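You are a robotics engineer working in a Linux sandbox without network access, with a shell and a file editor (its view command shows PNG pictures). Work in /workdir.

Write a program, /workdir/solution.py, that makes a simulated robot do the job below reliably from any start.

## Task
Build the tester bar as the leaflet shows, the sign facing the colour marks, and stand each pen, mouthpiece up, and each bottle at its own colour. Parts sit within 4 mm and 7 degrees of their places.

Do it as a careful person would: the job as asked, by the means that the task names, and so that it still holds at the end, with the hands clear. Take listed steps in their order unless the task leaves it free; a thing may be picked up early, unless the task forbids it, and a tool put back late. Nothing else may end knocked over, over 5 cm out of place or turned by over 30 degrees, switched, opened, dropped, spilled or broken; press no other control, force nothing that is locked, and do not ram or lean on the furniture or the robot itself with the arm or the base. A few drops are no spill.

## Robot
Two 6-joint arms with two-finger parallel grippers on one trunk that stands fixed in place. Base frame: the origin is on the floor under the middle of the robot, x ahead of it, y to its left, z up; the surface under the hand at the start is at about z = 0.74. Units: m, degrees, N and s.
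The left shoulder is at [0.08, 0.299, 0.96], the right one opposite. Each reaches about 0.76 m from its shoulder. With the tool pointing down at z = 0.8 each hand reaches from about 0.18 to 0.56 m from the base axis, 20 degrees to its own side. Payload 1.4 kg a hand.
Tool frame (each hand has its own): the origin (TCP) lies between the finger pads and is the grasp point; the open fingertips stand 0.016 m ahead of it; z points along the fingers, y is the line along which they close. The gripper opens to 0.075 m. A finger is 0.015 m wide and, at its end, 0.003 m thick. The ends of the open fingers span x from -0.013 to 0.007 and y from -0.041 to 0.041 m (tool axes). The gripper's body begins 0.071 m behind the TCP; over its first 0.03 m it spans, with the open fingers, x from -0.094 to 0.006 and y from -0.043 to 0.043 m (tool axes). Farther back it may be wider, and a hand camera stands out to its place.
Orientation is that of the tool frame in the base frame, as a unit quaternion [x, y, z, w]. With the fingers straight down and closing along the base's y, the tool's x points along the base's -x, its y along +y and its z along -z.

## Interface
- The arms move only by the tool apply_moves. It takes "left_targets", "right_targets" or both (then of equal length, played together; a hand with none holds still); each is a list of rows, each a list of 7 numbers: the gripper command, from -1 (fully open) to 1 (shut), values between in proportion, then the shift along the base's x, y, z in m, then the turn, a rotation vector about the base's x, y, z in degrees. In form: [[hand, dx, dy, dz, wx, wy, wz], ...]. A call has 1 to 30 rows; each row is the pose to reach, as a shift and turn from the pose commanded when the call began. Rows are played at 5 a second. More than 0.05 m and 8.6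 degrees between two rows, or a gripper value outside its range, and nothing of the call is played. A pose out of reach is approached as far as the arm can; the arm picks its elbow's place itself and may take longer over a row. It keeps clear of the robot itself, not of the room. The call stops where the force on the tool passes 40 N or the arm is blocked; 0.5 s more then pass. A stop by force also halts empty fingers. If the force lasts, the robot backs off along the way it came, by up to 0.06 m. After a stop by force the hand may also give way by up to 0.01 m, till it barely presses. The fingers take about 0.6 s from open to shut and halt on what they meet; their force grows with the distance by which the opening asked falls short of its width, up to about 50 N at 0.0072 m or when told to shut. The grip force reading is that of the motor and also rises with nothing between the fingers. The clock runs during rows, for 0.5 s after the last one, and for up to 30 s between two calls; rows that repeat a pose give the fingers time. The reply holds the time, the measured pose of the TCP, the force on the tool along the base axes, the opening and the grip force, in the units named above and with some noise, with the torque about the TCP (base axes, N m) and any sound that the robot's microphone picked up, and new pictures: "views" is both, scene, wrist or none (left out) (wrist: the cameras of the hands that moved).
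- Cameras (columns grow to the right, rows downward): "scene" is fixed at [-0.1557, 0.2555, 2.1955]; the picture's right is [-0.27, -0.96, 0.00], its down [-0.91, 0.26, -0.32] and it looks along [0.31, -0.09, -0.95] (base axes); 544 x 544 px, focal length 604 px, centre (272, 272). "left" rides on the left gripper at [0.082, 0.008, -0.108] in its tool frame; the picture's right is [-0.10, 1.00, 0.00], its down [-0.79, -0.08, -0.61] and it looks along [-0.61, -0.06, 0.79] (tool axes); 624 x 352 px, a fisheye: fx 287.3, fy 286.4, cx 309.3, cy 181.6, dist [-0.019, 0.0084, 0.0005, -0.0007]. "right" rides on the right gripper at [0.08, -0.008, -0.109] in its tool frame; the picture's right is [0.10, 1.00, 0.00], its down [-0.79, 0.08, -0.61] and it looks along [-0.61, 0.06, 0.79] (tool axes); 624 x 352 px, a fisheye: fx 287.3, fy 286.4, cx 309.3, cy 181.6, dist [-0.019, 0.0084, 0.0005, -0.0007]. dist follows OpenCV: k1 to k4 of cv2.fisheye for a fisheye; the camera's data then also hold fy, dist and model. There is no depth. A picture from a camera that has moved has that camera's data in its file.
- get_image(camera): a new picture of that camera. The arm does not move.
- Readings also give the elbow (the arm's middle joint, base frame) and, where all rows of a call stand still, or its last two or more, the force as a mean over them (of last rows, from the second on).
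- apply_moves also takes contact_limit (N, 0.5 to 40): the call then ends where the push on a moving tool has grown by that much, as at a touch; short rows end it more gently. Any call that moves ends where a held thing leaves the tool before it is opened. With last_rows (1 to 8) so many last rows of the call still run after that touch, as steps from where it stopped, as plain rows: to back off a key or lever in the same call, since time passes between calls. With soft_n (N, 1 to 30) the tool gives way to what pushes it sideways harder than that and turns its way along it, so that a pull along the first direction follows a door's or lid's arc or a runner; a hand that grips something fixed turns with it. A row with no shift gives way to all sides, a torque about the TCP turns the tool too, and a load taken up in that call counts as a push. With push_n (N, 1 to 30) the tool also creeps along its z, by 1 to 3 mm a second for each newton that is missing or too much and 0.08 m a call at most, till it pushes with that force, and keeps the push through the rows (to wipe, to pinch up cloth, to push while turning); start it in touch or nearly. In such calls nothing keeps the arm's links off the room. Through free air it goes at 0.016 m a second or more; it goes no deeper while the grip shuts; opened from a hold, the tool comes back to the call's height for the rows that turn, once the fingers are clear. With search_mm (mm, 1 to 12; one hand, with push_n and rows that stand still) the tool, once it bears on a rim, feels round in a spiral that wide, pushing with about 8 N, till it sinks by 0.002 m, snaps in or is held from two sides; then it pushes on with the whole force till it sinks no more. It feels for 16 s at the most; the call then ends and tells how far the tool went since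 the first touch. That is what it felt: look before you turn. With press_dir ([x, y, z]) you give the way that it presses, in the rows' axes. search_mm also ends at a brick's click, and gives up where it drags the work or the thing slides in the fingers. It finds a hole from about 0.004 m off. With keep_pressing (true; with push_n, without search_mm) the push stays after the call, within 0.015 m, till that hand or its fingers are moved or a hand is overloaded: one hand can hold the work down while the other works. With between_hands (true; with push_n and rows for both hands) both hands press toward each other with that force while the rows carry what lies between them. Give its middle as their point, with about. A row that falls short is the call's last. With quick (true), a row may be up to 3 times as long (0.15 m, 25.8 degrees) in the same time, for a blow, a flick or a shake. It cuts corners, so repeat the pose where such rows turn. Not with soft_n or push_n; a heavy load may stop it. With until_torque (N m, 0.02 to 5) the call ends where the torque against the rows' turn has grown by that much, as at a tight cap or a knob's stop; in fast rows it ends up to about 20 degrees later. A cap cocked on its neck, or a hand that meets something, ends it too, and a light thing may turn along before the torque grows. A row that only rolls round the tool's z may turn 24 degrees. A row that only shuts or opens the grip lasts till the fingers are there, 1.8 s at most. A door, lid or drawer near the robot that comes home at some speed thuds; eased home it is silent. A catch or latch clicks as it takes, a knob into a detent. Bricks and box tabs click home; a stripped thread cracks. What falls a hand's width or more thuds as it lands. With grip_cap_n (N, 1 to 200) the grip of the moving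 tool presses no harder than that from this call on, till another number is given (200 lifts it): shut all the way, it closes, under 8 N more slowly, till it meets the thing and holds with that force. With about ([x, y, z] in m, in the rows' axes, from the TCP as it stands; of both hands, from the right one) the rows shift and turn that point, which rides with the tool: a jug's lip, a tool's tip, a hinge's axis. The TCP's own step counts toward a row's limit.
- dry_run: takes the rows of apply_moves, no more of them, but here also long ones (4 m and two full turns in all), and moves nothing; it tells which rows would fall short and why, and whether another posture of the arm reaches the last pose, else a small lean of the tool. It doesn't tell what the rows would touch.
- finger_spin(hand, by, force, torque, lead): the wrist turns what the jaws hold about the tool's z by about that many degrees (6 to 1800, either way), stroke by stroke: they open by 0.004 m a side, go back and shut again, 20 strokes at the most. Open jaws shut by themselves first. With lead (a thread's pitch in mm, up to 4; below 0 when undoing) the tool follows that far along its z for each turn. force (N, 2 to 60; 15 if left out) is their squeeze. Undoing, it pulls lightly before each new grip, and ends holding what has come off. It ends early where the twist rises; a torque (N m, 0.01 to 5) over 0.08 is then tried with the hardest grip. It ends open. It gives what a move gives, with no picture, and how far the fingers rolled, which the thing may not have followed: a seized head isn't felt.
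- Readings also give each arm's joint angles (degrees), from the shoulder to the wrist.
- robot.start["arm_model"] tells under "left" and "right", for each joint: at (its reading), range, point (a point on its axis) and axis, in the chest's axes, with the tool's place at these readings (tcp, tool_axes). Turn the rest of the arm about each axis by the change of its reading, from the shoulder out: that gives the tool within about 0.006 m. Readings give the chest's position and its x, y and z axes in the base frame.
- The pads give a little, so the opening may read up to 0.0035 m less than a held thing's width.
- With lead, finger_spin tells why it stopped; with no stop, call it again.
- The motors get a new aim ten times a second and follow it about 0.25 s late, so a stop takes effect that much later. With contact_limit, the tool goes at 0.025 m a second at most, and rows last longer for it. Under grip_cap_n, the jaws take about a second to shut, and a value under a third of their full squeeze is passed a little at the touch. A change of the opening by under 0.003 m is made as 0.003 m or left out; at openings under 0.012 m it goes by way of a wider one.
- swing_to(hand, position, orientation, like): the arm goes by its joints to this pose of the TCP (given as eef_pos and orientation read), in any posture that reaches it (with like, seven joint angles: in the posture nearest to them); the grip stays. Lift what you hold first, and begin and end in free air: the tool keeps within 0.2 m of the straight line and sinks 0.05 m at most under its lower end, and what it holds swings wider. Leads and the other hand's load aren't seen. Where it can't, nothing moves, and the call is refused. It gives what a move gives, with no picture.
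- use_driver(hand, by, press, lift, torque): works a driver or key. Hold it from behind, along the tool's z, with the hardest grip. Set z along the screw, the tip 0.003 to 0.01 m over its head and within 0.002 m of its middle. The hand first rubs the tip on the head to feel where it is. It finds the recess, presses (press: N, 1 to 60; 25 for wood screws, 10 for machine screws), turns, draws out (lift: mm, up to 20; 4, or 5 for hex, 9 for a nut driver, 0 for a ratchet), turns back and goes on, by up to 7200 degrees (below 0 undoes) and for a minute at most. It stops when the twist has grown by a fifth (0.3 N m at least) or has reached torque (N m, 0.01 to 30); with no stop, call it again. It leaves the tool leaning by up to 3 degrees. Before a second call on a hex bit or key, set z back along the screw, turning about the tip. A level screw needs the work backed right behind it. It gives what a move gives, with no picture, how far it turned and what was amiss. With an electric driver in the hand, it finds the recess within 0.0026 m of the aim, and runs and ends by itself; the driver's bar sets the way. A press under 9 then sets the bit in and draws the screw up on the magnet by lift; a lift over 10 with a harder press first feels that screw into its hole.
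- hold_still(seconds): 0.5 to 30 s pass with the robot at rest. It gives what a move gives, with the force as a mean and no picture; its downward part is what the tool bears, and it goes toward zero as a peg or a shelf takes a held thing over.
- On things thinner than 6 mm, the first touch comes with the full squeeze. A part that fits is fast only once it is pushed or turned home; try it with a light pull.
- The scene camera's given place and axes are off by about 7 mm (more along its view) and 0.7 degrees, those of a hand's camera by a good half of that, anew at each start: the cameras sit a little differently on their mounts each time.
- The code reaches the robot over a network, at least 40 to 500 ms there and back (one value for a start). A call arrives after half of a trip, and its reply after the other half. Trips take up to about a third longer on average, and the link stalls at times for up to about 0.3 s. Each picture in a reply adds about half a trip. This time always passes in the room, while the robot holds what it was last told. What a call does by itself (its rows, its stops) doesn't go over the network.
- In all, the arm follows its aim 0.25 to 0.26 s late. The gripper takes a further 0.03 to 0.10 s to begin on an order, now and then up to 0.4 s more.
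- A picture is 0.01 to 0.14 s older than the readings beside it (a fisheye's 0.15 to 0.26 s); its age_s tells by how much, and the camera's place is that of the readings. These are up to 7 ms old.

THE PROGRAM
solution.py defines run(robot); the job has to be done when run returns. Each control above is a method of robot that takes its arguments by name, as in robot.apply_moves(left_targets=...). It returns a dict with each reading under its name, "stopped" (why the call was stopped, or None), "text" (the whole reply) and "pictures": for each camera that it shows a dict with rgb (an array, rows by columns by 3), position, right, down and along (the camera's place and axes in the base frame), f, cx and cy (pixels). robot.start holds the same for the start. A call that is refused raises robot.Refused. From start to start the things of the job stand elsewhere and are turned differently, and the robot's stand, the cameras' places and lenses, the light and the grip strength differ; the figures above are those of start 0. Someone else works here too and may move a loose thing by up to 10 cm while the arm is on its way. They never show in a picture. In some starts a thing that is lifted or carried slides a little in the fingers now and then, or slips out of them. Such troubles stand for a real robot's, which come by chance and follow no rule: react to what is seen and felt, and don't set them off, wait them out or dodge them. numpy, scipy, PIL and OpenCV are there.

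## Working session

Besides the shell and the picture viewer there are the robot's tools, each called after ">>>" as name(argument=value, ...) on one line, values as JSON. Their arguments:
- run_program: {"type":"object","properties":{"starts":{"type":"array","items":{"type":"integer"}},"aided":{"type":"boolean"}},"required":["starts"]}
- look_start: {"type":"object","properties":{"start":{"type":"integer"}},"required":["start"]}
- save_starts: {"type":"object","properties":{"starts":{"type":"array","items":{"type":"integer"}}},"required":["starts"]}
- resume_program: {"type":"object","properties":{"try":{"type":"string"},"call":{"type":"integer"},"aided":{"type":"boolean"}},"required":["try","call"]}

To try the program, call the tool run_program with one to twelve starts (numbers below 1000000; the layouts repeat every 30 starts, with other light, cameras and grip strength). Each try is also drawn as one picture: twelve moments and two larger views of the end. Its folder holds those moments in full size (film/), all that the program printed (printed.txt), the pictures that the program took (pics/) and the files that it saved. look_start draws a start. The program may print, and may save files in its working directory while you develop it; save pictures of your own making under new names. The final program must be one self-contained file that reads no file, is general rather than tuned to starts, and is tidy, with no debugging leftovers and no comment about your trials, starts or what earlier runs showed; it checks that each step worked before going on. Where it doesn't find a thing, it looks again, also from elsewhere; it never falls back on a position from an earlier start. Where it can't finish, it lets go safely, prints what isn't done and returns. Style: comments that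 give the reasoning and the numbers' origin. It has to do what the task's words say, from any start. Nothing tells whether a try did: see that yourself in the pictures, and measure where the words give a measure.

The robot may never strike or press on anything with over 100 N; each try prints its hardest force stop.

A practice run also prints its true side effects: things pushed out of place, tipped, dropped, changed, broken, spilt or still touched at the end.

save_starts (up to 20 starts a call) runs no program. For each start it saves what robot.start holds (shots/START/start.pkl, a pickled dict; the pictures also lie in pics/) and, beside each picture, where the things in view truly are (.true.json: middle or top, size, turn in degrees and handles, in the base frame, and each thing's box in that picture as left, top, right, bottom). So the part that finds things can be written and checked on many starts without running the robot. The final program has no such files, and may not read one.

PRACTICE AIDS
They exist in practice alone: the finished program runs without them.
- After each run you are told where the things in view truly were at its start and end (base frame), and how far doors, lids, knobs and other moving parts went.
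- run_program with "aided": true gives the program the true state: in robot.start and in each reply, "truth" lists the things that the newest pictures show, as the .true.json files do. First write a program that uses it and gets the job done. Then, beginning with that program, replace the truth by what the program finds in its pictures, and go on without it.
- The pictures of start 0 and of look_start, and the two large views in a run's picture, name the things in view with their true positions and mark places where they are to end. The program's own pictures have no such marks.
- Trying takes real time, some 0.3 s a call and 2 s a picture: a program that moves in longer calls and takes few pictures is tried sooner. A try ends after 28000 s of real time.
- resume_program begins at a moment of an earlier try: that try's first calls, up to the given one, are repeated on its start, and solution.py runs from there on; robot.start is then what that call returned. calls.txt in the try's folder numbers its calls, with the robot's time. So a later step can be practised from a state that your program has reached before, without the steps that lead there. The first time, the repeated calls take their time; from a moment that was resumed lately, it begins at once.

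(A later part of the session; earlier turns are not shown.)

View /workdir/v/c.png

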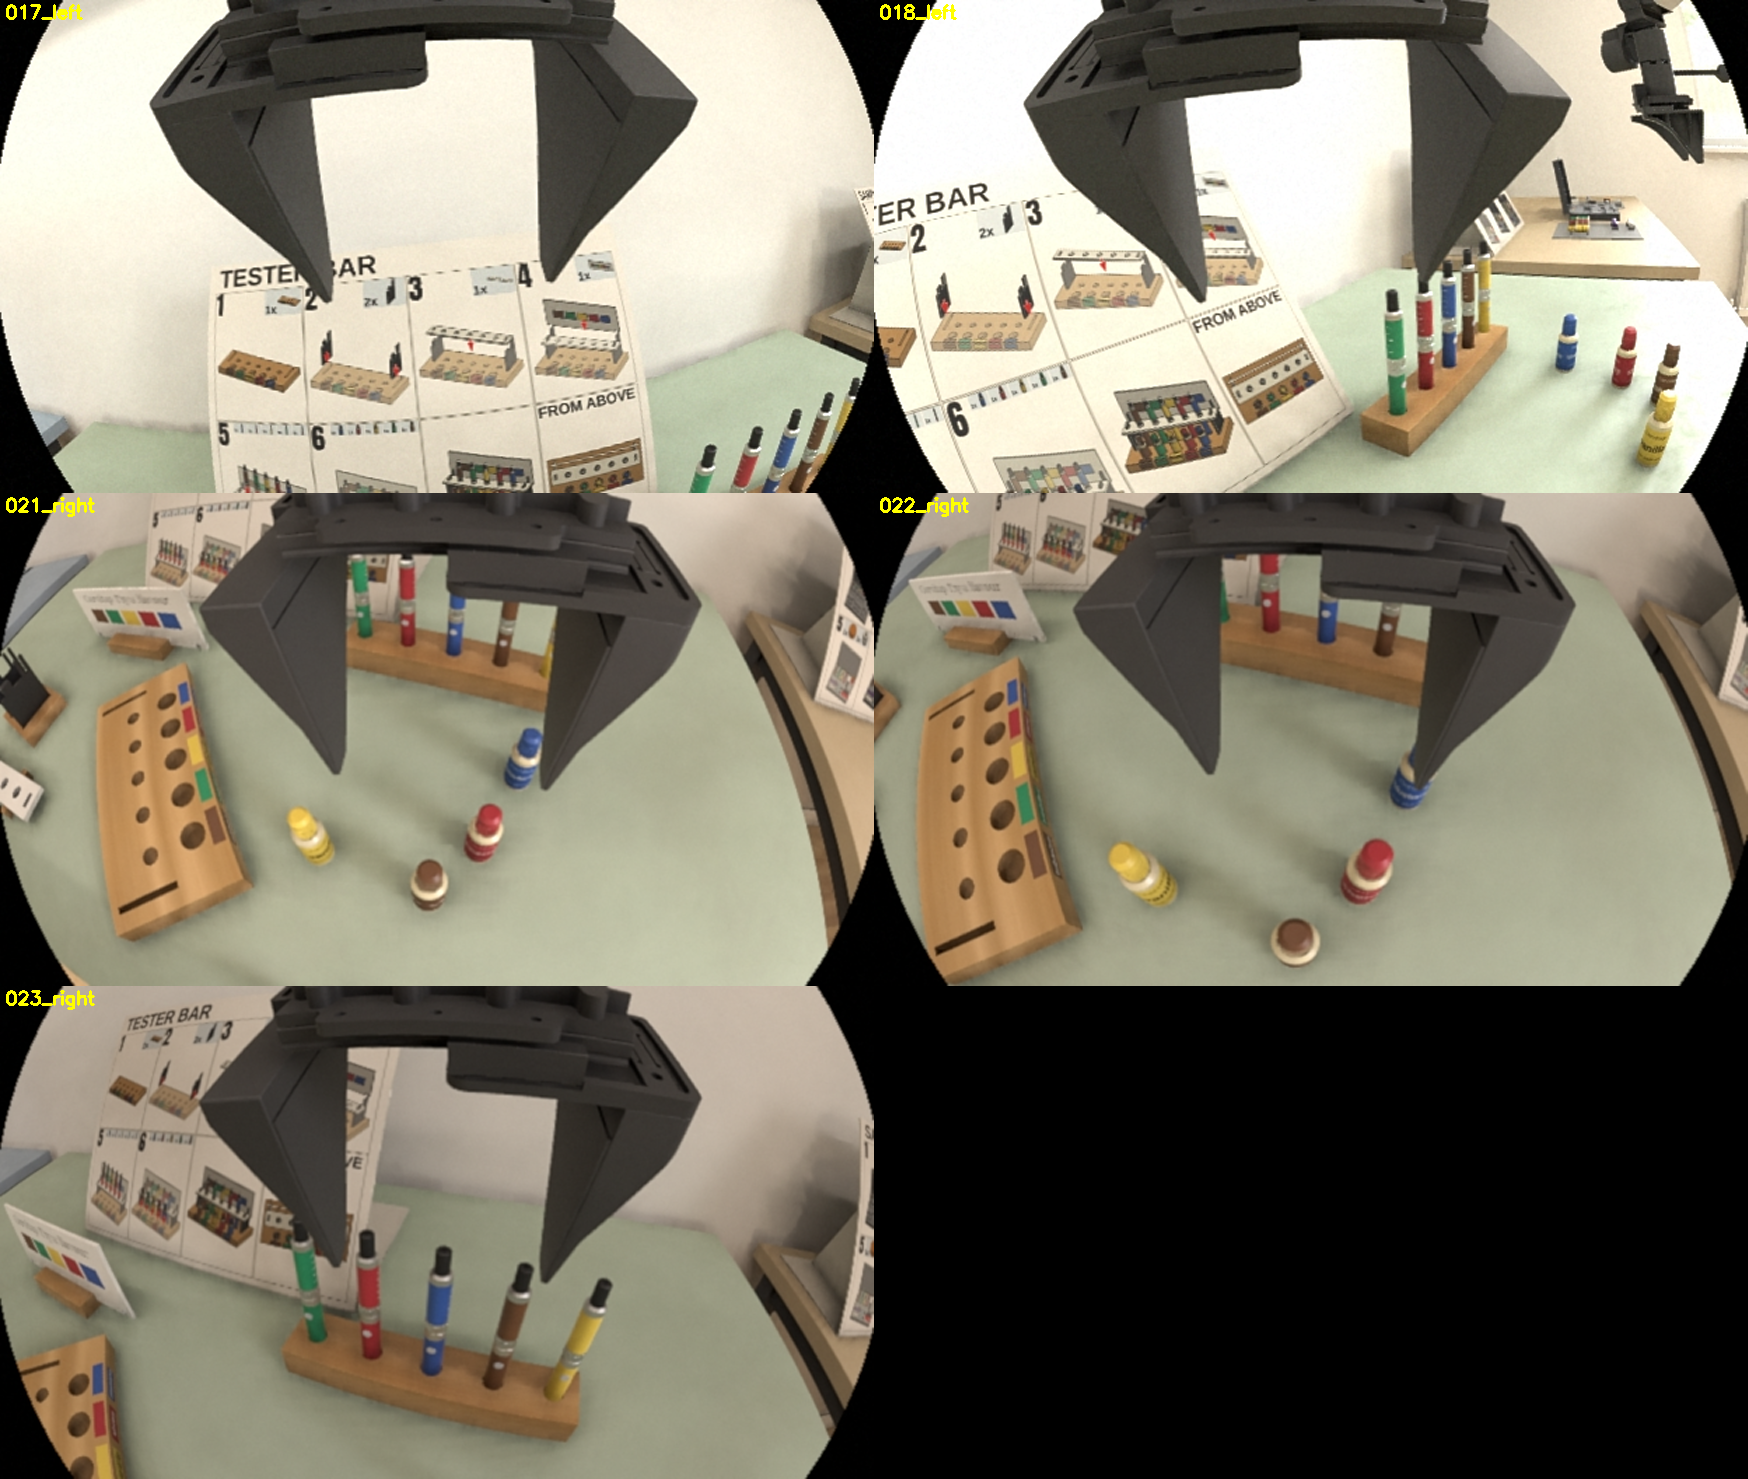

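```bash
mkdir -p /workdir/dev; cd /workdir/dev; cat > core0.py <<'E'
import numpy as np, cv2, pickle
from scipy.spatial.transform import Rotation as Rot
def rx(a): a=np.radians(a); c,s=np.cos(a),np.sin(a); return np.array([[1,0,0],[0,c,-s],[0,s,c]])
def ry(a): a=np.radians(a); c,s=np.cos(a),np.sin(a); return np.array([[c,0,s],[0,1,0],[-s,0,c]])
def rz(a): a=np.radians(a); c,s=np.cos(a),np.sin(a); return np.array([[c,-s,0],[s,c,0],[0,0,1]])
def pose(R=np.eye(3),p=(0,0,0)):
    T=np.eye(4); T[:3,:3]=R; T[:3,3]=p; return T
def inv(T): return pose(T[:3,:3].T,-T[:3,:3].T@T[:3,3])
def app(T,P): return np.asarray(P)@T[:3,:3].T+T[:3,3]
def rotv(w): return cv2.Rodrigues(np.asarray(w,float))[0]
def logv(R): return Rot.from_matrix(R).as_rotvec()
DOWN=np.diag([-1.,1,-1])
def tool(p,yaw=0,pitch=0,roll=0): return pose(rz(yaw)@ry(-pitch)@rx(roll)@DOWN,p)
SG={'left':1,'right':-1}
LO=np.array([-148,-88,2,-88,2,-118.]);HI=np.array([173,118,175,88,178,118.])
L2=np.hypot(.245,.06); A2=np.degrees(np.arctan2(.06,.245))
def ik(side,T):
    s=SG[side]; W=app(T,[-.044,0,-.1663])-[.06,.3*s,.96]
    az=np.degrees(np.arctan2(W[1],W[0])); M=rz(-az)@T[:3,:3]@DOWN
    b=np.degrees(np.arcsin(np.clip(-M[1,2],-1,1))); a=np.degrees(np.arctan2(M[0,2],M[2,2])); c=np.degrees(np.arctan2(M[1,0],M[1,1]))
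    r=np.hypot(W[0],W[1])-.02+.0741*np.sin(np.radians(a)); z=W[2]+.0741*np.cos(np.radians(a))
    d=np.hypot(r,z); ce=(d*d-.264**2-L2**2)/(2*.264*L2)
    e=np.arccos(np.clip(ce,-1,1)); q2=np.degrees(np.arctan2(r,z)-np.arctan2(L2*np.sin(e),.264+L2*np.cos(e))); q4=np.degrees(e)+A2
    return np.array([-s*az,q2,q4,a+180-q2-q4,90+s*b,s*c]), .264+L2-d
def frames(side,q):
    s=SG[side]; F=[]; T=pose(rz(-s*q[0]),[.06,.3*s,.96]); F.append(T)
    T=T@pose(ry(q[1]),[.02,0,0]); F.append(T)
    T=T@pose(ry(q[2]-90),[0,0,.264]); F.append(T)
    T=T@pose(ry(q[3]-90),[.245,0,.06]); F.append(T)
    T=T@pose(rx(s*(q[4]-90)),[0,0,-.0741]); F.append(T)
    T=T@pose(rz(s*q[5])); F.append(T)
    F.append(T@pose(DOWN,[-.044,0,-.1663])); return F
def fk(side,q): return frames(side,q)[-1]
def ok(side,T,m=3):
    q,sl=ik(side,T); return sl>0.006 and (q>LO+m).all() and (q<HI-m).all()
def rd(r,side): return pose(Rot.from_quat(r[side+'_orientation']).as_matrix(),r[side+'_eef_pos'])
def jq(r,side): return np.array(r[side+'_joint angles'])[[0,1,3,4,5,6]]
def campose(p):
    R=np.array([p['right'],p['down'],p['along']]).T; u,_,v=np.linalg.svd(R); return pose(u@v,p['position'])
def proj(p,X):
    X=np.asarray(X); f=np.array([p['f'],p.get('fy',p['f'])]); c=np.array([p['cx'],p['cy']])
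    if 'dist' not in p: return X[...,:2]/X[...,2:]*f+c
    r=np.hypot(X[...,0],X[...,1])+1e-12; t=np.arctan2(r,X[...,2]); k=p['dist']; t2=t*t
    return X[...,:2]*(t*(1+t2*(k[0]+t2*(k[1]+t2*(k[2]+t2*k[3]))))/r)[...,None]*f+c
def unproj(p,u):
    x=(np.asarray(u,float)-[p['cx'],p['cy']])/[p['f'],p.get('fy',p['f'])]
    if 'dist' not in p: d=np.concatenate([x,np.ones_like(x[...,:1])],-1); return d/np.linalg.norm(d,axis=-1,keepdims=True)
    r=np.linalg.norm(x,axis=-1)+1e-12; t=r.copy(); k=p['dist']
    for _ in range(6): t2=t*t; t=r/(1+t2*(k[0]+t2*(k[1]+t2*(k[2]+t2*k[3]))))
    return np.concatenate([x*(np.sin(t)/r)[...,None],np.cos(t)[...,None]],-1)
class Arm:
    def __init__(s,robot,side,log):
        s.r=robot; s.side=side; s.last=robot.start; s.T=rd(robot.start,side); s.g=-1; s.log=log
    def go(s,T,g=None,views=None,hold=2,step=0.04,joint=True,**kw):
        if g is not None: s.g=g
        q0,_=ik(s.side,s.T); q1,_=ik(s.side,T)
        if not ok(s.side,T,1): print('not reachable',q1.round(),_); return
        n=int(max(1,np.ceil(np.linalg.norm(T[:3,3]-s.T[:3,3])/step),np.ceil(np.degrees(np.linalg.norm(logv(T[:3,:3]@s.T[:3,:3].T)))/7),np.ceil(abs(q1-q0).max()/8)))
        if joint: P=[fk(s.side,q0+(q1-q0)*k/n) for k in range(1,n+1)]
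        else: P=[pose(rotv(logv(T[:3,:3]@s.T[:3,:3].T)*k/n)@s.T[:3,:3],s.T[:3,3]+(T[:3,3]-s.T[:3,3])*k/n) for k in range(1,n+1)]
        P+=[T]*hold
        while P:
            C,P=P[:25],P[25:]
            rows=[[s.g,*(A[:3,3]-s.T[:3,3]),*np.degrees(logv(A[:3,:3]@s.T[:3,:3].T))] for A in C]
            k=dict(kw); k[s.side+'_targets']=rows
            if views and not P: k['views']=views
            r=s.r.apply_moves(**k); s.T=C[-1]; s.last=r
        M=rd(r,s.side)
        print(len(s.log),s.side,T[:3,3].round(3),'err',((M[:3,3]-T[:3,3])*1000).round(1),np.degrees(logv(M[:3,:3]@T[:3,:3].T)).round(1),r['stopped'],jq(r,s.side),r[s.side+'_wrist_force'],r[s.side+'_grip_width'],[l for l in r['text'].split('\n') if 'reach' in l or 'sound' in l])
        r['cmd']=T; r['side']=s.side; s.log.append(r)
        return r
E
cd ..; cat > /tmp/t.py <<'E'
import sys; sys.path.insert(0,'/workdir/dev')
from core0 import *
np.set_printoptions(precision=2,suppress=True,linewidth=160)
L=pickle.load(open('runs/004_start1/log.pkl','rb'))
for r in L[::3]:
  for s in ['left','right']:
    print(ik(s,rd(r,s))[0]-jq(r,s),(fk(s,jq(r,s))-rd(r,s))[:3,3]*1000)
for pitch in [0,15,30,45,60,75]:
  out=[]
  for z in [.76,.8,.85,.9,.95,1.0,1.05]:
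    rs=[r for r in np.arange(.1,.8,.005) if ok('left',tool([.06+r,.3,z],0,pitch))]
    out.append('%.2f:%.2f-%.2f'%(z,min(rs),max(rs)) if rs else '-')
  print(pitch,out)
for z in [.76,.8,.85,.9,.95,1.0,1.05]:
    rs=[r for r in np.arange(.1,.8,.005) if ok('left',tool([.06+r,.3,z],90,0))]
    print('yaw90',z,(min(rs),max(rs)) if rs else '')
E
python3 /tmp/t.py
cat > solution.py <<'E'
import sys; sys.path.insert(0,'/workdir/dev')
from core0 import *
def run(robot):
    log=[]; rng=np.random.default_rng(1)
    B=[t for t in robot.start['truth'] if 'base' in t['name']][0]['centre']
    for side in ['left','right']:
        A=Arm(robot,side,log); home=A.T.copy(); n=0
        A.go(tool([.33,.3*SG[side],1.0],0,10))
        prev=A.T
        while n<26:
            p=np.array(B)+[rng.uniform(-.13,.1),rng.uniform(-.13,.13),rng.uniform(.07,.25)]
            az=np.degrees(np.arctan2(p[1]-.3*SG[side],p[0]-.06))
            T=tool(p,az+rng.uniform(-70,70),rng.uniform(-10,35),rng.uniform(-15,15))
            if not ok(side,T,5): continue
            Cm=inv(rd(robot.start,side))@campose(robot.start['pictures'][side])
            u=proj(robot.start['pictures'][side],app(inv(T@Cm),B))
            if not(200<u[0]<420 and 50<u[1]<150): continue
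            q0,q1=ik(side,A.T)[0],ik(side,T)[0]
            pts=np.array([app(fk(side,q0+(q1-q0)*t),[[0,0,0],[.09,0,-.1],[-.09,0,-.07]]) for t in np.linspace(0,1,10)]).reshape(-1,3)
            if ((pts[:,2]<.80)|((pts[:,2]<.93)&((pts[:,0]>.54)|(pts[:,1]>.22)|(pts[:,1]<-.15)))|(pts[:,0]>.62)).any(): continue
            A.go(T,views='wrist'); n+=1
        A.go(tool([.33,.3*SG[side],1.0],0,10)); A.go(home)
    pickle.dump(log,open('log.pkl','wb'))
E
```

```text
[-0.01  0.07 -0.06  0.12 -0.01 -0.06] [ 0.3  -0.07  0.18]
[ 0.03  0.04 -0.04  0.04 -0.   -0.05] [-0.14 -0.07  0.01]
[-0.07  0.07 -0.1   0.15 -0.05 -0.12] [ 0.35 -0.32  0.  ]
[ 0.03  0.04 -0.04  0.04 -0.   -0.05] [-0.14 -0.07  0.01]
[-0.03 -0.02  0.07 -0.08 -0.01  0.02] [ 0.07 -0.11  0.14]
[ 0.03  0.04 -0.04  0.04 -0.   -0.05] [-0.14 -0.07  0.01]
[-0.04  0.09 -0.11  0.1  -0.03 -0.05] [-0.14 -0.27  0.25]
[ 0.02  0.02 -0.02  0.03 -0.   -0.06] [-0.04 -0.07  0.01]
[-0.06 -0.44  0.79 -0.37 -0.1   0.03] [ 0.12 -0.42 -0.28]
[ 0.03  0.04 -0.04  0.04 -0.   -0.05] [-0.14 -0.07  0.01]
[-0.    0.   -0.11  0.06  0.06  0.03] [ 0.   -0.2  -0.51]
[ 0.02 -0.06  0.11 -0.07 -0.03 -0.02] [ 0.24 -0.15  0.07]
0 ['0.76:0.10-0.48', '0.80:0.10-0.48', '0.85:0.10-0.47', '0.90:0.10-0.45', '0.95:0.10-0.41', '1.00:0.12-0.33', '-']
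15 ['0.76:0.13-0.55', '0.80:0.10-0.54', '0.85:0.10-0.53', '0.90:0.10-0.52', '0.95:0.10-0.49', '1.00:0.10-0.46', '1.05:0.15-0.40']
30 ['0.76:0.20-0.61', '0.80:0.18-0.61', '0.85:0.10-0.60', '0.90:0.10-0.58', '0.95:0.10-0.56', '1.00:0.10-0.53', '1.05:0.10-0.50']
45 ['0.76:0.26-0.67', '0.80:0.25-0.67', '0.85:0.20-0.66', '0.90:0.12-0.65', '0.95:0.10-0.63', '1.00:0.10-0.61', '1.05:0.10-0.58']
60 ['0.76:0.33-0.71', '0.80:0.31-0.72', '0.85:0.30-0.71', '0.90:0.19-0.71', '0.95:0.17-0.69', '1.00:0.13-0.68', '1.05:0.13-0.65']
75 ['0.76:0.48-0.74', '0.80:0.44-0.75', '0.85:0.36-0.75', '0.90:0.33-0.75', '0.95:0.27-0.74', '1.00:0.20-0.73', '1.05:0.17-0.71']
yaw90 0.76 (np.float64(0.10500000000000001), np.float64(0.5250000000000004))
yaw90 0.8 (np.float64(0.1), np.float64(0.5200000000000004))
yaw90 0.85 (np.float64(0.1), np.float64(0.5100000000000003))
yaw90 0.9 (np.float64(0.1), np.float64(0.4850000000000003))
yaw90 0.95 (np.float64(0.1), np.float64(0.4450000000000003))
yaw90 1.0 (np.float64(0.16000000000000006), np.float64(0.3700000000000002))
yaw90 1.05 
```

>>> run_program(starts=[1], aided=true)

```text
start 1: the program ran to its end; ended at 154 s after 58 calls; force stops 0; side effects: none; picture: runs/005_start1/film.png
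truly, at the start (base frame, m): tester bar base middle [0.424, 0.047, 0.751], turned 43.0 degrees; side panel middle [0.462, 0.378, 0.79], turned -99.0 degrees; side panel middle [0.453, 0.319, 0.79], turned -99.0 degrees; pen shelf middle [0.349, 0.32, 0.757], turned -90.0 degrees; sign middle [0.603, 0.213, 0.79], turned -93.0 degrees; brown tester pen middle [0.608, -0.236, 0.81], turned 84.0 degrees; tobacco tester bottle middle [0.393, -0.21, 0.771], turned 88.0 degrees; green tester pen middle [0.623, -0.102, 0.81], turned 84.0 degrees; menthol tester bottle middle [0.273, -0.176, 0.771], turned -102.0 degrees; yellow tester pen middle [0.603, -0.281, 0.81], turned 84.0 degrees; vanilla tester bottle middle [0.409, -0.126, 0.771], turned 70.0 degrees; red tester pen middle [0.618, -0.147, 0.81], turned 84.0 degrees; cherry tester bottle middle [0.435, -0.239, 0.771], turned -2.0 degrees; blue tester pen middle [0.613, -0.191, 0.81], turned 84.0 degrees; blueberry tester bottle middle [0.5, -0.262, 0.771], turned -4.0 degrees; shelf rest middle [0.349, 0.32, 0.747], turned -90.0 degrees
truly, at the end (base frame, m): tester bar base middle [0.409, -0.004, 0.751], turned 42.0 degrees; side panel middle [0.462, 0.378, 0.79], turned -99.0 degrees; side panel middle [0.453, 0.319, 0.79], turned -99.0 degrees; pen shelf middle [0.349, 0.32, 0.757], turned -90.0 degrees; sign middle [0.603, 0.213, 0.79], turned -93.0 degrees; brown tester pen middle [0.608, -0.236, 0.81], turned 84.0 degrees; tobacco tester bottle middle [0.393, -0.21, 0.771], turned 88.0 degrees; green tester pen middle [0.623, -0.102, 0.81], turned 84.0 degrees; menthol tester bottle middle [0.273, -0.176, 0.771], turned -102.0 degrees; yellow tester pen middle [0.603, -0.281, 0.81], turned 84.0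 degrees; vanilla tester bottle middle [0.409, -0.126, 0.771], turned 70.0 degrees; red tester pen middle [0.618, -0.147, 0.81], turned 84.0 degrees; cherry tester bottle middle [0.435, -0.239, 0.771], turned -2.0 degrees; blue tester pen middle [0.613, -0.191, 0.81], turned 84.0 degrees; blueberry tester bottle middle [0.5, -0.262, 0.771], turned -4.0 degrees; shelf rest middle [0.349, 0.32, 0.747], turned -90.0 degrees
  16.9  91.9  59.9  74.8 -46.2] [-3.4, -2.6, -1.3] 0.0749 []
40 right [0.371 0.043 0.857] err [0.9 0.4 6.9] [ 0.6 -0.2  0.2] None [ 46.5  26.7 102.3  18.3  93.4  27.2] [0.3, -0.4, 0.3] 0.0749 []
41 right [ 0.447 -0.044  0.957] err [ 0.1  0.2 -0.3] [-0.1 -0.3 -0.5] None [34.5 41.8 52.1 71.3 90.2 -9.6] [-6.3, -3.5, -2.7] 0.0749 []
42 right [0.388 0.052 0.889] err [ 1.8 -3.9 -6. ] [-1.   0.3  0. ] None [43.6 40.8 71.4 48.5 81.2 -1.2] [4.9, 4.3, 0.3] 0.0749 []
43 right [0.306 0.016 0.932] err [ 1.5  1.5 -5.4] [-0.1  0.7  0.1] None [ 58.6  19.4  94.9  51.2 119.2  68.3] [2.7, 3.4, 0.3] 0.0749 []
44 right [0.406 0.034 0.848] err [-1.8 -0.8  1.8] [-0.3 -0.3 -0.4] None [ 43.7  36.   88.2  34.3 101.5  56.3] [-0.7, 0.8, 1.1] 0.0749 []
45 right [ 0.329 -0.076  0.977] err [ 5.1  1.7 -1.9] [ 0.1 -0.3 -0.6] None [35.6 12.5 91.6 60.2 86.6 19.5] [2.5, 2.6, 1.4] 0.0749 []
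46 right [ 0.331 -0.057  0.885] err [-1.5  0.  -3.5] [ 0.1  1.2 -0.7] None [ 40.   11.7 115.5  29.   90.1  17.6] [2.5, 1.3, -0.5] 0.0749 []
47 right [0.376 0.046 0.879] err [ 1.1 -0.1  4.1] [ 1.  -0.4  0.2] None [45.4 41.5 69.4 55.8 94.5 42.5] [-4.2, -5.0, -1.2] 0.0749 []
48 right [0.313 0.013 0.894] err [ 3.5  0.  -7.2] [-0.7 -0.  -1. ] None [48.3 37.1 76.2 61.9 83.1 -3.8] [4.3, 3.6, -0.6] 0.0749 []
49 right [ 0.46  -0.006  0.906] err [-1.7  2.4 -7.2] [-0.9  1.  -0.7] None [ 36.5  36.1  77.   40.7  82.2 -28.9] [4.3, 2.6, 0.1] 0.0749 []
50 right [0.309 0.073 0.902] err [-0.7 -0.8 -5.2] [-0.7  0.8  0.6] None [ 63.3  28.   91.3  37.1 115.9  26.9] [2.2, 4.1, -0.6] 0.0749 []
51 right [ 0.298 -0.057  0.915] err [ 2.7  2.2 -3.2] [-0.4  0.3 -0.4] None [ 37.3   7.7 113.7  37.7  67.8 -19.9] [3.1, 2.5, 1.7] 0.0749 []
52 right [0.389 0.041 0.962] err [ 0.4 -0.1  3.1] [ 0.9  0.  -0.5] None [ 52.   44.1  47.6  77.8  94.2 -58.7] [1.5, 0.9, 1.0] 0.0749 []
53 right [0.342 0.05  0.879] err [-0.7 -0.5 -5.9] [-1.1  0.2  0.8] None [ 49.3  39.9  74.4  53.3  80.  -19.6] [5.9, 5.6, 0.0] 0.0749 []
54 right [ 0.38  -0.012  0.944] err [-3.6  0.4 -8.6] [-0.5  1.1  0.6] None [38.5 38.5 62.8 71.2 86.2 24.2] [0.5, -0.2, -2.5] 0.0749 []
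55 right [ 0.449 -0.041  0.927] err [-0.8  1.5  3.4] [-0.4 -0.4 -0.4] None [ 27.3  49.2  46.6  81.6  58.2 -68.8] [2.5, 1.1, 0.9] 0.0749 []
56 right [ 0.33 -0.3   1.  ] err [ 1.6  3.8 -1.1] [0.3 0.6 0.8] None [ 0.6  0.9 98.5 71.2 89.7 -0.1] [2.7, 0.3, 1.6] 0.0749 []
57 right [ 0.298 -0.552  0.962] err [-0.6  4.7 -1.7] [-0.1 -0.3 -0.2] None [-41.2  21.8  82.9  74.2  90.6 -40.7] [-2.7, 4.0, -1.7] 0.0749 []
```

```bash
cd /workdir; cat > /tmp/t.py <<'E'
import sys; sys.path.insert(0,'/workdir/dev')
from core0 import *
np.set_printoptions(precision=1,suppress=True,linewidth=160)
L=pickle.load(open('runs/005_start1/log.pkl','rb'))
prev=None
for i,r in enumerate(L):
    b=[t for t in r['truth'] if 'base' in t['name']]
    if b and (b[0]['centre'],b[0]['yaw'])!=prev: prev=(b[0]['centre'],b[0]['yaw']); print(i,r['time_s'],prev,r['side'],r[r['side']+'_eef_pos'])
H=cv2.getPerspectiveTransform(np.float32([[668,713],[913,1030],[757,1143],[517,820]]),np.float32([[130,-60],[-130,-60],[-130,60],[130,60]]))
P=np.float32([[678,795],[715,843],[752,891],[790,940],[827,990],[623,833],[660,881],[697,929],[734,980],[772,1031],[541,831],[620,780],[748,1113],[828,1056],[695,755],[725,790],[685,765],[714,798]])
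print(cv2.perspectiveTransform(P[None],H)[0])
ims=[]
for i,r in enumerate(L):
    if not r['pictures']: continue
    p=r['pictures'][r['side']]; b=[t for t in r['truth'] if 'base' in t['name']][0]
    B=pose(rz(b['yaw']),[*b['centre'][:2],.7615])
    g=np.stack(np.meshgrid(np.arange(-.17,.17,.001),np.arange(.1,-.1,-.001),0),-1)[:,:,0]
    u=proj(p,app(inv(campose(p))@B,g)).astype('f4')
    im=cv2.remap(p['rgb'],u[...,0],u[...,1],1); cv2.rectangle(im,(40,40),(300,160),(255,0,0),1); cv2.putText(im,str(i),(3,15),0,.5,(255,255,0),1); ims.append(im[...,::-1])
ims=ims[::3][:16]
cv2.imwrite('v/a.png',np.vstack([np.hstack(ims[i:i+4]) for i in range(0,16,4)]))
E
python3 /tmp/t.py
```

```text
0 1.9 ([0.424, 0.047, 0.751], 43.0) left [0.3311, 0.2993, 0.9989]
4 11.9 ([0.409, -0.004, 0.751], 42.0) left [0.4553, 0.0518, 0.8377]
[[  81.3  -32.7]
 [  41.2  -32.8]
 [   1.7  -32.9]
 [ -38.3  -33.2]
 [ -78.   -32.5]
 [  81.9   10.4]
 [  41.9   10. ]
 [   2.4    9.6]
 [ -38.2   10.4]
 [ -78.7   10.6]
 [ 114.7   51.8]
 [ 111.9   -8.8]
 [-111.6   53.4]
 [-112.    -7.9]
 [  96.4  -57.2]
 [  65.9  -58.7]
 [  94.9  -48.1]
 [  65.8  -49.9]]
```

View /workdir/v/a.png

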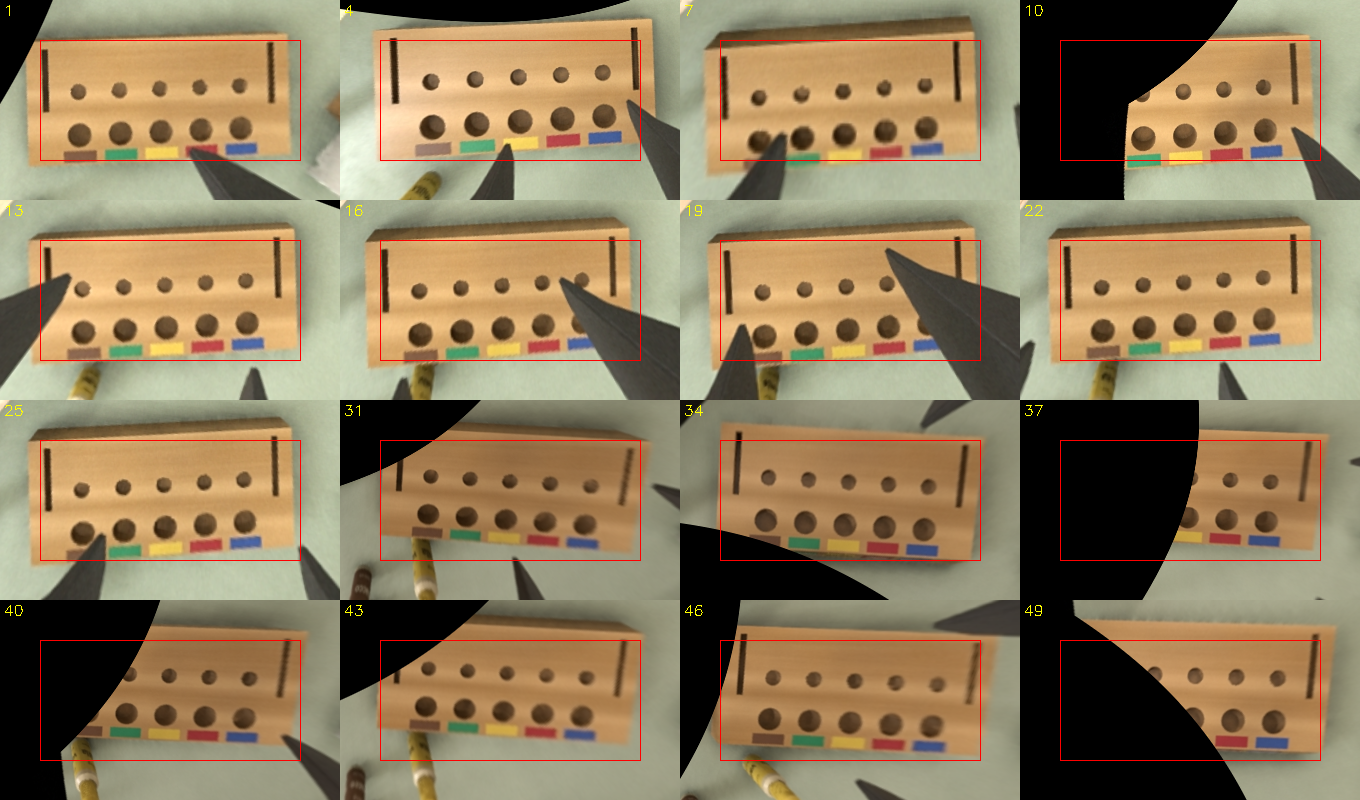

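```bash
cd /workdir; cat > dev/fit0.py <<'E'
from core0 import *
def poly(V,step=.004,closed=True,margin=.001):
    V=np.array(V,float); P=[];T=[]
    for a,b in zip(V,np.roll(V,-1,0) if closed else V[1:]):
        l=np.linalg.norm(b-a); n=max(1,int(round((l-2*margin)/step))); t=(b-a)/l
        for k in range(n): P.append(a+t*(margin+(l-2*margin)*(k+.5)/n)); T.append(t)
    return np.array(P),np.array(T)
def rect(x0,x1,y0,y1,z,**k): return poly([[x0,y0,z],[x1,y0,z],[x1,y1,z],[x0,y1,z]],**k)
def circ(x,y,z,r,n=14):
    a=np.arange(n)*2*np.pi/n
    return np.c_[x+r*np.cos(a),y+r*np.sin(a),z+0*a],np.c_[-np.sin(a),np.cos(a),0*a]
def fimg(p): return cv2.GaussianBlur(p['rgb'].astype('f4'),(0,0),.7)
def samp(im,u):
    sh=u.shape[:-1]; u=u.reshape(-1,2).astype('f4'); n=len(u); m=-n%1000
    u=np.vstack([u,np.zeros((m,2),'f4')]).reshape(-1,1000,2)
    o=cv2.remap(im,u,None,cv2.INTER_LINEAR); return o.reshape(-1,*im.shape[2:])[:n].reshape(*sh,*im.shape[2:])
def normals(p,T,P,Tn):
    u=proj(p,app(T,P)); t=proj(p,app(T,P+1e-4*Tn))-u; t/=np.linalg.norm(t,axis=1,keepdims=True)+1e-12
    return u,t,np.c_[-t[:,1],t[:,0]]
def inside(p,u):
    h,w=p['rgb'].shape[:2]; k=(u[:,0]>4)&(u[:,0]<w-5)&(u[:,1]>4)&(u[:,1]<h-5)
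    if 'dist' in p: k&=np.hypot(u[:,0]-p['cx'],u[:,1]-p['cy'])<295
    return k
def search(p,im,u,t,n,reach):
    s=np.arange(-reach-1,reach+1.01,.5)
    pr=sum(samp(im,u[:,None]+s[None,:,None]*n[:,None]+k*t[:,None]) for k in(-1,0,1))/3
    g=np.linalg.norm(pr[:,2:]-pr[:,:-2],axis=-1); s=s[1:-1]
    pk=(g[:,1:-1]>=g[:,2:])&(g[:,1:-1]>g[:,:-2])
    sc=np.where(pk,np.minimum(g[:,1:-1],25)*np.exp(-.5*(s[1:-1]/reach*1.5)**2),0)
    j=sc.argmax(1)+1; i=np.arange(len(u)); a,b,c=g[i,j-1],g[i,j],g[i,j+1]
    d=s[j]+.25*(a-c)/np.minimum(a-2*b+c,-1e-6)
    return d,(sc.max(1)>0)&(b>5)
def dT(x): return pose(rotv(x[3:]),x[:3])
def refine(p,im,T,P,Tn,reaches=(6,4,3,2,2),mask=None):
    for reach in reaches:
        u,t,n=normals(p,T,P,Tn); d,k=search(p,im,u,t,n,reach); k&=inside(p,u)
        if mask is not None: k&=samp(mask,u)<.01
        tgt=(u+d[:,None]*n)
        for it in range(3):
            f=lambda x:((proj(p,app(T@dT(x),P[k]))-tgt[k])*n[k]).sum(1)
            r=f(np.zeros(6)); J=np.stack([(f(e*1e-5)-r)/1e-5 for e in np.eye(6)],1)
            w=1/(1+(r/(reach*.2))**2); H=J.T@(J*w[:,None])+np.diag([1/.05**2]*3+[1/.1**2]*3)
            T=T@dT(-np.linalg.solve(H,J.T@(w*r)))
    return T,k,tgt,n,r,H
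def coarse(p,im,T,P,Tn,R=.02,A=8):
    b=cv2.GaussianBlur(im,(0,0),1.3); gx=cv2.Sobel(b,-1,1,0)/8; gy=cv2.Sobel(b,-1,0,1)/8
    u,t,n=normals(p,T,P,Tn); best=(-1,None)
    o=np.stack(np.meshgrid(np.arange(-R,R+1e-6,.002),np.arange(-R,R+1e-6,.002),0),-1).reshape(-1,3)
    for a in np.arange(-A,A+.1,2):
        U=proj(p,app(T,(P@rz(a).T)[None]+o[:,None])); g=samp(gx,U)*n[:,:1]+samp(gy,U)*n[:,1:]
        sc=np.minimum(np.linalg.norm(g,axis=-1),15).sum(1); j=sc.argmax()
        if sc[j]>best[0]: best=(sc[j],T@pose(rz(a),o[j]))
    return best[1]
G0=dict(px=.04,py=.010,pr=.008,by=-.033,br=.012,sx=.112,sw=.0033,s0=-.008,s1=.052,m0=-.058,m1=-.048,mw=.016)
def base_model(g):
    S=[rect(-.13,.13,-.06,.06,0,step=.006)]
    for k in range(-2,3):
        x=k*g['px']; S+=[circ(x,g['py'],0,g['pr']),circ(x,g['by'],0,g['br']),rect(x-g['mw'],x+g['mw'],g['m0'],g['m1'],0,step=.005)] if False else [circ(x,g['py'],0,g['pr']),circ(x,g['by'],0,g['br'])]
    for s in(-1,1):
        x=s*g['sx']; f=np.linspace(.1,.9,10); y=g['s0']+f*(g['s1']-g['s0'])
        for e in(-1,1): S.append((np.c_[x+e*g['sw']+0*y,y,0*y],np.tile([0,1.,0],(10,1))))
        S.append((np.array([[x,g['s0'],0],[x,g['s1'],0]]),np.array([[1.,0,0]]*2)))
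    for k in range(-2,3):
        x=k*g['px']; f=np.array([-.01,0,.01]); ym=(g['m0']+g['m1'])/2
        S.append((np.c_[x+f,g['m1']+0*f,0*f],np.tile([1.,0,0],(3,1))));S.append((np.c_[x+f,g['m0']+0*f,0*f],np.tile([1.,0,0],(3,1))))
        S.append((np.array([[x-g['mw'],ym,0],[x+g['mw'],ym,0]]),np.array([[0,1.,0]]*2)))
    return np.vstack([a for a,b in S]),np.vstack([b for a,b in S])
E
cat > /tmp/t.py <<'E'
import sys; sys.path.insert(0,'/workdir/dev')
from fit0 import *
from scipy.optimize import least_squares
np.set_printoptions(precision=1,suppress=True,linewidth=160)
L=[r for r in pickle.load(open('runs/005_start1/log.pkl','rb')) if r['pictures']]
masks={}
for s in SG:
    st=np.array([r['pictures'][s]['rgb'].max(2) for r in L if r['side']==s]); m=(np.percentile(st,70,axis=0)<115).astype('f4'); masks[s]=cv2.dilate(m,np.ones((9,9)))
g=dict(G0); keys=list(g); Ts={}
for rep in range(3):
    P,Tn=base_model(g); obs=[]
    for i,r in enumerate(L):
        p=r['pictures'][r['side']]; b=[t for t in r['truth'] if 'base' in t['name']][0]; im=fimg(p)
        B=pose(rz(b['yaw']),[*b['centre'][:2],.7615]); r['B']=B
        if rep==0: Ts[i]=coarse(p,im,inv(campose(p))@B,P[::2],Tn[::2])
        Ts[i],k,tgt,n,res,H=refine(p,im,Ts[i],P,Tn,mask=masks[r['side']]); r['T']=Ts[i]; r['H']=H; r['q']=(k.sum(),np.median(abs(res)))
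        obs.append((p,Ts[i],k,tgt,n))
    def f(x):
        P,_=base_model(dict(zip(keys,x))); return np.concatenate([((proj(p,app(T,P[k]))-tgt[k])*n[k]).sum(1) for p,T,k,tgt,n in obs])
    x=least_squares(f,[g[k] for k in keys],loss='cauchy',f_scale=.4,x_scale=1e-3).x; g=dict(zip(keys,x)); print({k:round(float(v)*1000,2) for k,v in g.items()})
out=[]
for i,r in enumerate(L):
    s=r['side'];p=r['pictures'][s]; Ct=r['B']@inv(r['T']); Cr=campose(p); Tt=Ct@inv(Cr)@rd(r,s); Tr=rd(r,s)
    if i%2==0: print(i,s[0],r['q'][0],round(r['q'][1],2),jq(r,s),'dp',(Tt-Tr)[:3,3]*1000,'dw',np.degrees(logv(Tt[:3,:3]@Tr[:3,:3].T)),'dq',ik(s,Tt)[0]-ik(s,Tr)[0])
    out.append(dict(side=s,q=jq(r,s),Tr=Tr,Cr=Cr,T=r['T'],H=r['H'],B=r['B'],n=r['q'],cmd=r['cmd'],F=r[s+'_wrist_force'],M=r[s+'_wrist_torque']))
pickle.dump(out,open('cal1.pkl','wb'))
E
time python3 /tmp/t.py
```

```text
{'px': 40.04, 'py': 9.78, 'pr': 7.54, 'by': -32.48, 'br': 11.38, 'sx': 112.02, 'sw': 3.0, 's0': -8.55, 's1': 52.14, 'm0': -58.77, 'm1': -47.83, 'mw': 15.98}
{'px': 40.03, 'py': 9.77, 'pr': 7.53, 'by': -32.44, 'br': 11.38, 'sx': 112.03, 'sw': 3.0, 's0': -8.58, 's1': 52.09, 'm0': -58.61, 'm1': -47.72, 'mw': 15.97}
{'px': 40.02, 'py': 9.78, 'pr': 7.53, 'by': -32.4, 'br': 11.37, 'sx': 112.04, 'sw': 3.0, 's0': -8.56, 's1': 52.09, 'm0': -58.51, 'm1': -47.65, 'mw': 15.96}
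0 l 324 0.08 [30.  24.  79.3 77.7 87.3 57.3] dp [ 7.1  2.7 -6.7] dw [ 1.4 -1.5 -1.5] dq [ 0.1  0.8  0.  -1.4  2.  -1.4]
2 l 349 0.11 [ 23.6  31.1  69.9  70.4  83.4 -19. ] dp [ 3.7 -6.3 -4.6] dw [ 1.6 -1.9 -1.1] dq [ 1.5  0.3  0.6 -2.   2.3  0. ]
4 l 268 0.08 [ 23.3  23.4 101.3  38.9  88.4  32.2] dp [ 7.6 -0.6 -4.2] dw [ 1.9 -1.4 -1.8] dq [ 0.6  1.5 -1.3 -0.7  1.9 -1.8]
6 l 319 0.16 [ 22.1   2.2 107.2  54.7  80.2 -21.1] dp [ 6.3 -5.  -3.7] dw [ 1.7 -2.  -1.7] dq [ 1.7  0.8  0.  -1.9  2.3 -0.7]
8 l 298 0.09 [36.6 22.4 95.9 48.2 82.9 46.2] dp [ 8.6  0.8 -6.6] dw [ 1.7 -1.9 -1.6] dq [ 0.2  1.5 -1.1 -0.8  2.1 -2. ]
10 l 247 0.09 [12.2 42.6 71.2 68.1 78.6 29. ] dp [ 6.9  0.3 -8. ] dw [ 1.5 -1.4 -2.1] dq [ 0.6  1.4 -1.2 -1.   1.9 -1.5]
12 l 321 0.1 [ 44.2  26.2  76.7  71.1  97.  -25.9] dp [ 4.2 -5.3 -6. ] dw [ 1.1 -2.  -1.8] dq [ 1.1  0.6  0.9 -2.3  2.1 -0.9]
14 l 274 0.07 [ 30.   13.5 114.6  40.   97.   53. ] dp [ 7.7  2.1 -3.8] dw [ 1.8 -1.3 -2. ] dq [ 0.1  1.3 -0.7 -1.1  1.8 -2.3]
16 l 307 0.08 [45.5 29.8 83.8 61.2 97.  19.1] dp [ 8.1 -2.3 -5.8] dw [ 1.4 -2.  -1.9] dq [ 0.5  1.5 -0.8 -1.2  2.3 -1.6]
18 l 276 0.1 [36.9 33.5 83.3 60.7 78.9  9.8] dp [ 6.  -4.  -8.6] dw [ 1.4 -2.3 -2.2] dq [ 1.1  1.4 -0.8 -1.4  2.5 -1.2]
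20 l 228 0.12 [ 33.2  45.4  60.8  68.2  95.8 -59.4] dp [ 0.4 -6.8 -4.7] dw [ 1.2 -2.2 -1.6] dq [ 1.5 -0.5  2.4 -3.1  2.2 -0.4]
22 l 349 0.09 [ 28.1  17.3 110.   28.9  83.8  10.1] dp [ 7.7 -3.6 -3.5] dw [ 2.  -1.9 -1.5] dq [ 1.   1.6 -1.4 -0.7  2.3 -1.5]
24 l 328 0.1 [ 42.8  15.4 101.3  46.4  97.8  -3. ] dp [ 6.7 -4.7 -3.7] dw [ 1.5 -2.1 -1.5] dq [ 1.   1.3 -0.5 -1.5  2.2 -1.3]
26 r 208 0.08 [50.5 31.6 85.1 46.9 84.  -7. ] dp [ 6.8 -2.5  1.2] dw [-3.3 -2.3  2.7] dq [ 0.6  1.6 -3.   2.7  3.1 -3.1]
28 r 207 0.11 [ 41.5  32.3  90.9  44.9  66.8 -65.2] dp [ 5.4 -0.2 -0.3] dw [-2.8 -2.6  2.9] dq [ 0.9  1.2 -2.3  2.1  3.4 -2.9]
30 r 325 0.11 [ 37.   30.1  82.   63.3  73.9 -68.9] dp [5.8 0.8 2.2] dw [-2.7 -1.9  3.5] dq [ 1.   1.5 -2.8  2.2  3.1 -2.9]
32 r 273 0.13 [26.1 38.5 65.2 70.1 78.9 27.7] dp [ 2.1 -2.2 -0.5] dw [-2.7 -1.2  3.5] dq [ 0.9  1.4 -2.9  2.1  2.7 -2.9]
34 r 244 0.11 [ 33.6   5.9 113.   29.9  75.  -18.6] dp [ 3.2 -2.6 -0.8] dw [-3.6 -2.   2. ] dq [ 1.   0.8 -1.3  1.6  3.  -3. ]
36 r 240 0.09 [ 46.5  26.7 102.3  18.3  93.4  27.2] dp [ 4.1 -4.7 -0.9] dw [-3.7 -2.2  1.8] dq [ 0.5  0.7 -1.3  1.6  2.8 -3.3]
38 r 189 0.1 [43.6 40.8 71.4 48.5 81.2 -1.2] dp [ 6.3 -3.9 -0.8] dw [-3.3 -1.9  2.6] dq [ 0.4  1.8 -3.3  2.9  2.8 -3.3]
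40 r 294 0.1 [ 43.7  36.   88.2  34.3 101.5  56.3] dp [ 1.  -2.5 -0.3] dw [-3.9 -1.8  2.6] dq [ 1.   0.8 -1.6  1.5  3.2 -3.1]
42 r 320 0.11 [ 40.   11.7 115.5  29.   90.1  17.6] dp [ 3.8 -4.4  0.2] dw [-3.4 -1.7  2.3] dq [ 0.7  0.7 -1.2  1.4  2.8 -2.9]
44 r 247 0.11 [48.3 37.1 76.2 61.9 83.1 -3.8] dp [ 7.8 -2.9  0.5] dw [-2.7 -1.8  3.2] dq [ 0.4  1.8 -3.2  2.5  3.  -3. ]
46 r 201 0.13 [ 63.3  28.   91.3  37.1 115.9  26.9] dp [ 4.3 -3.1  2. ] dw [-4.1 -2.2  2.1] dq [ 0.6  1.3 -1.9  1.8  2.9 -3.2]
48 r 244 0.11 [ 52.   44.1  47.6  77.8  94.2 -58.7] dp [5.9 1.4 3.1] dw [-3.5 -1.7  2.9] dq [ 0.7  3.6 -6.4  4.2  3.1 -2.8]
50 r 290 0.11 [38.5 38.5 62.8 71.2 86.2 24.2] dp [ 2.7 -1.   0.3] dw [-3.  -1.4  3.5] dq [ 1.   1.9 -3.6  2.5  2.8 -2.8]
real	0m13.983s
user	0m15.458s
sys	0m0.424s
```

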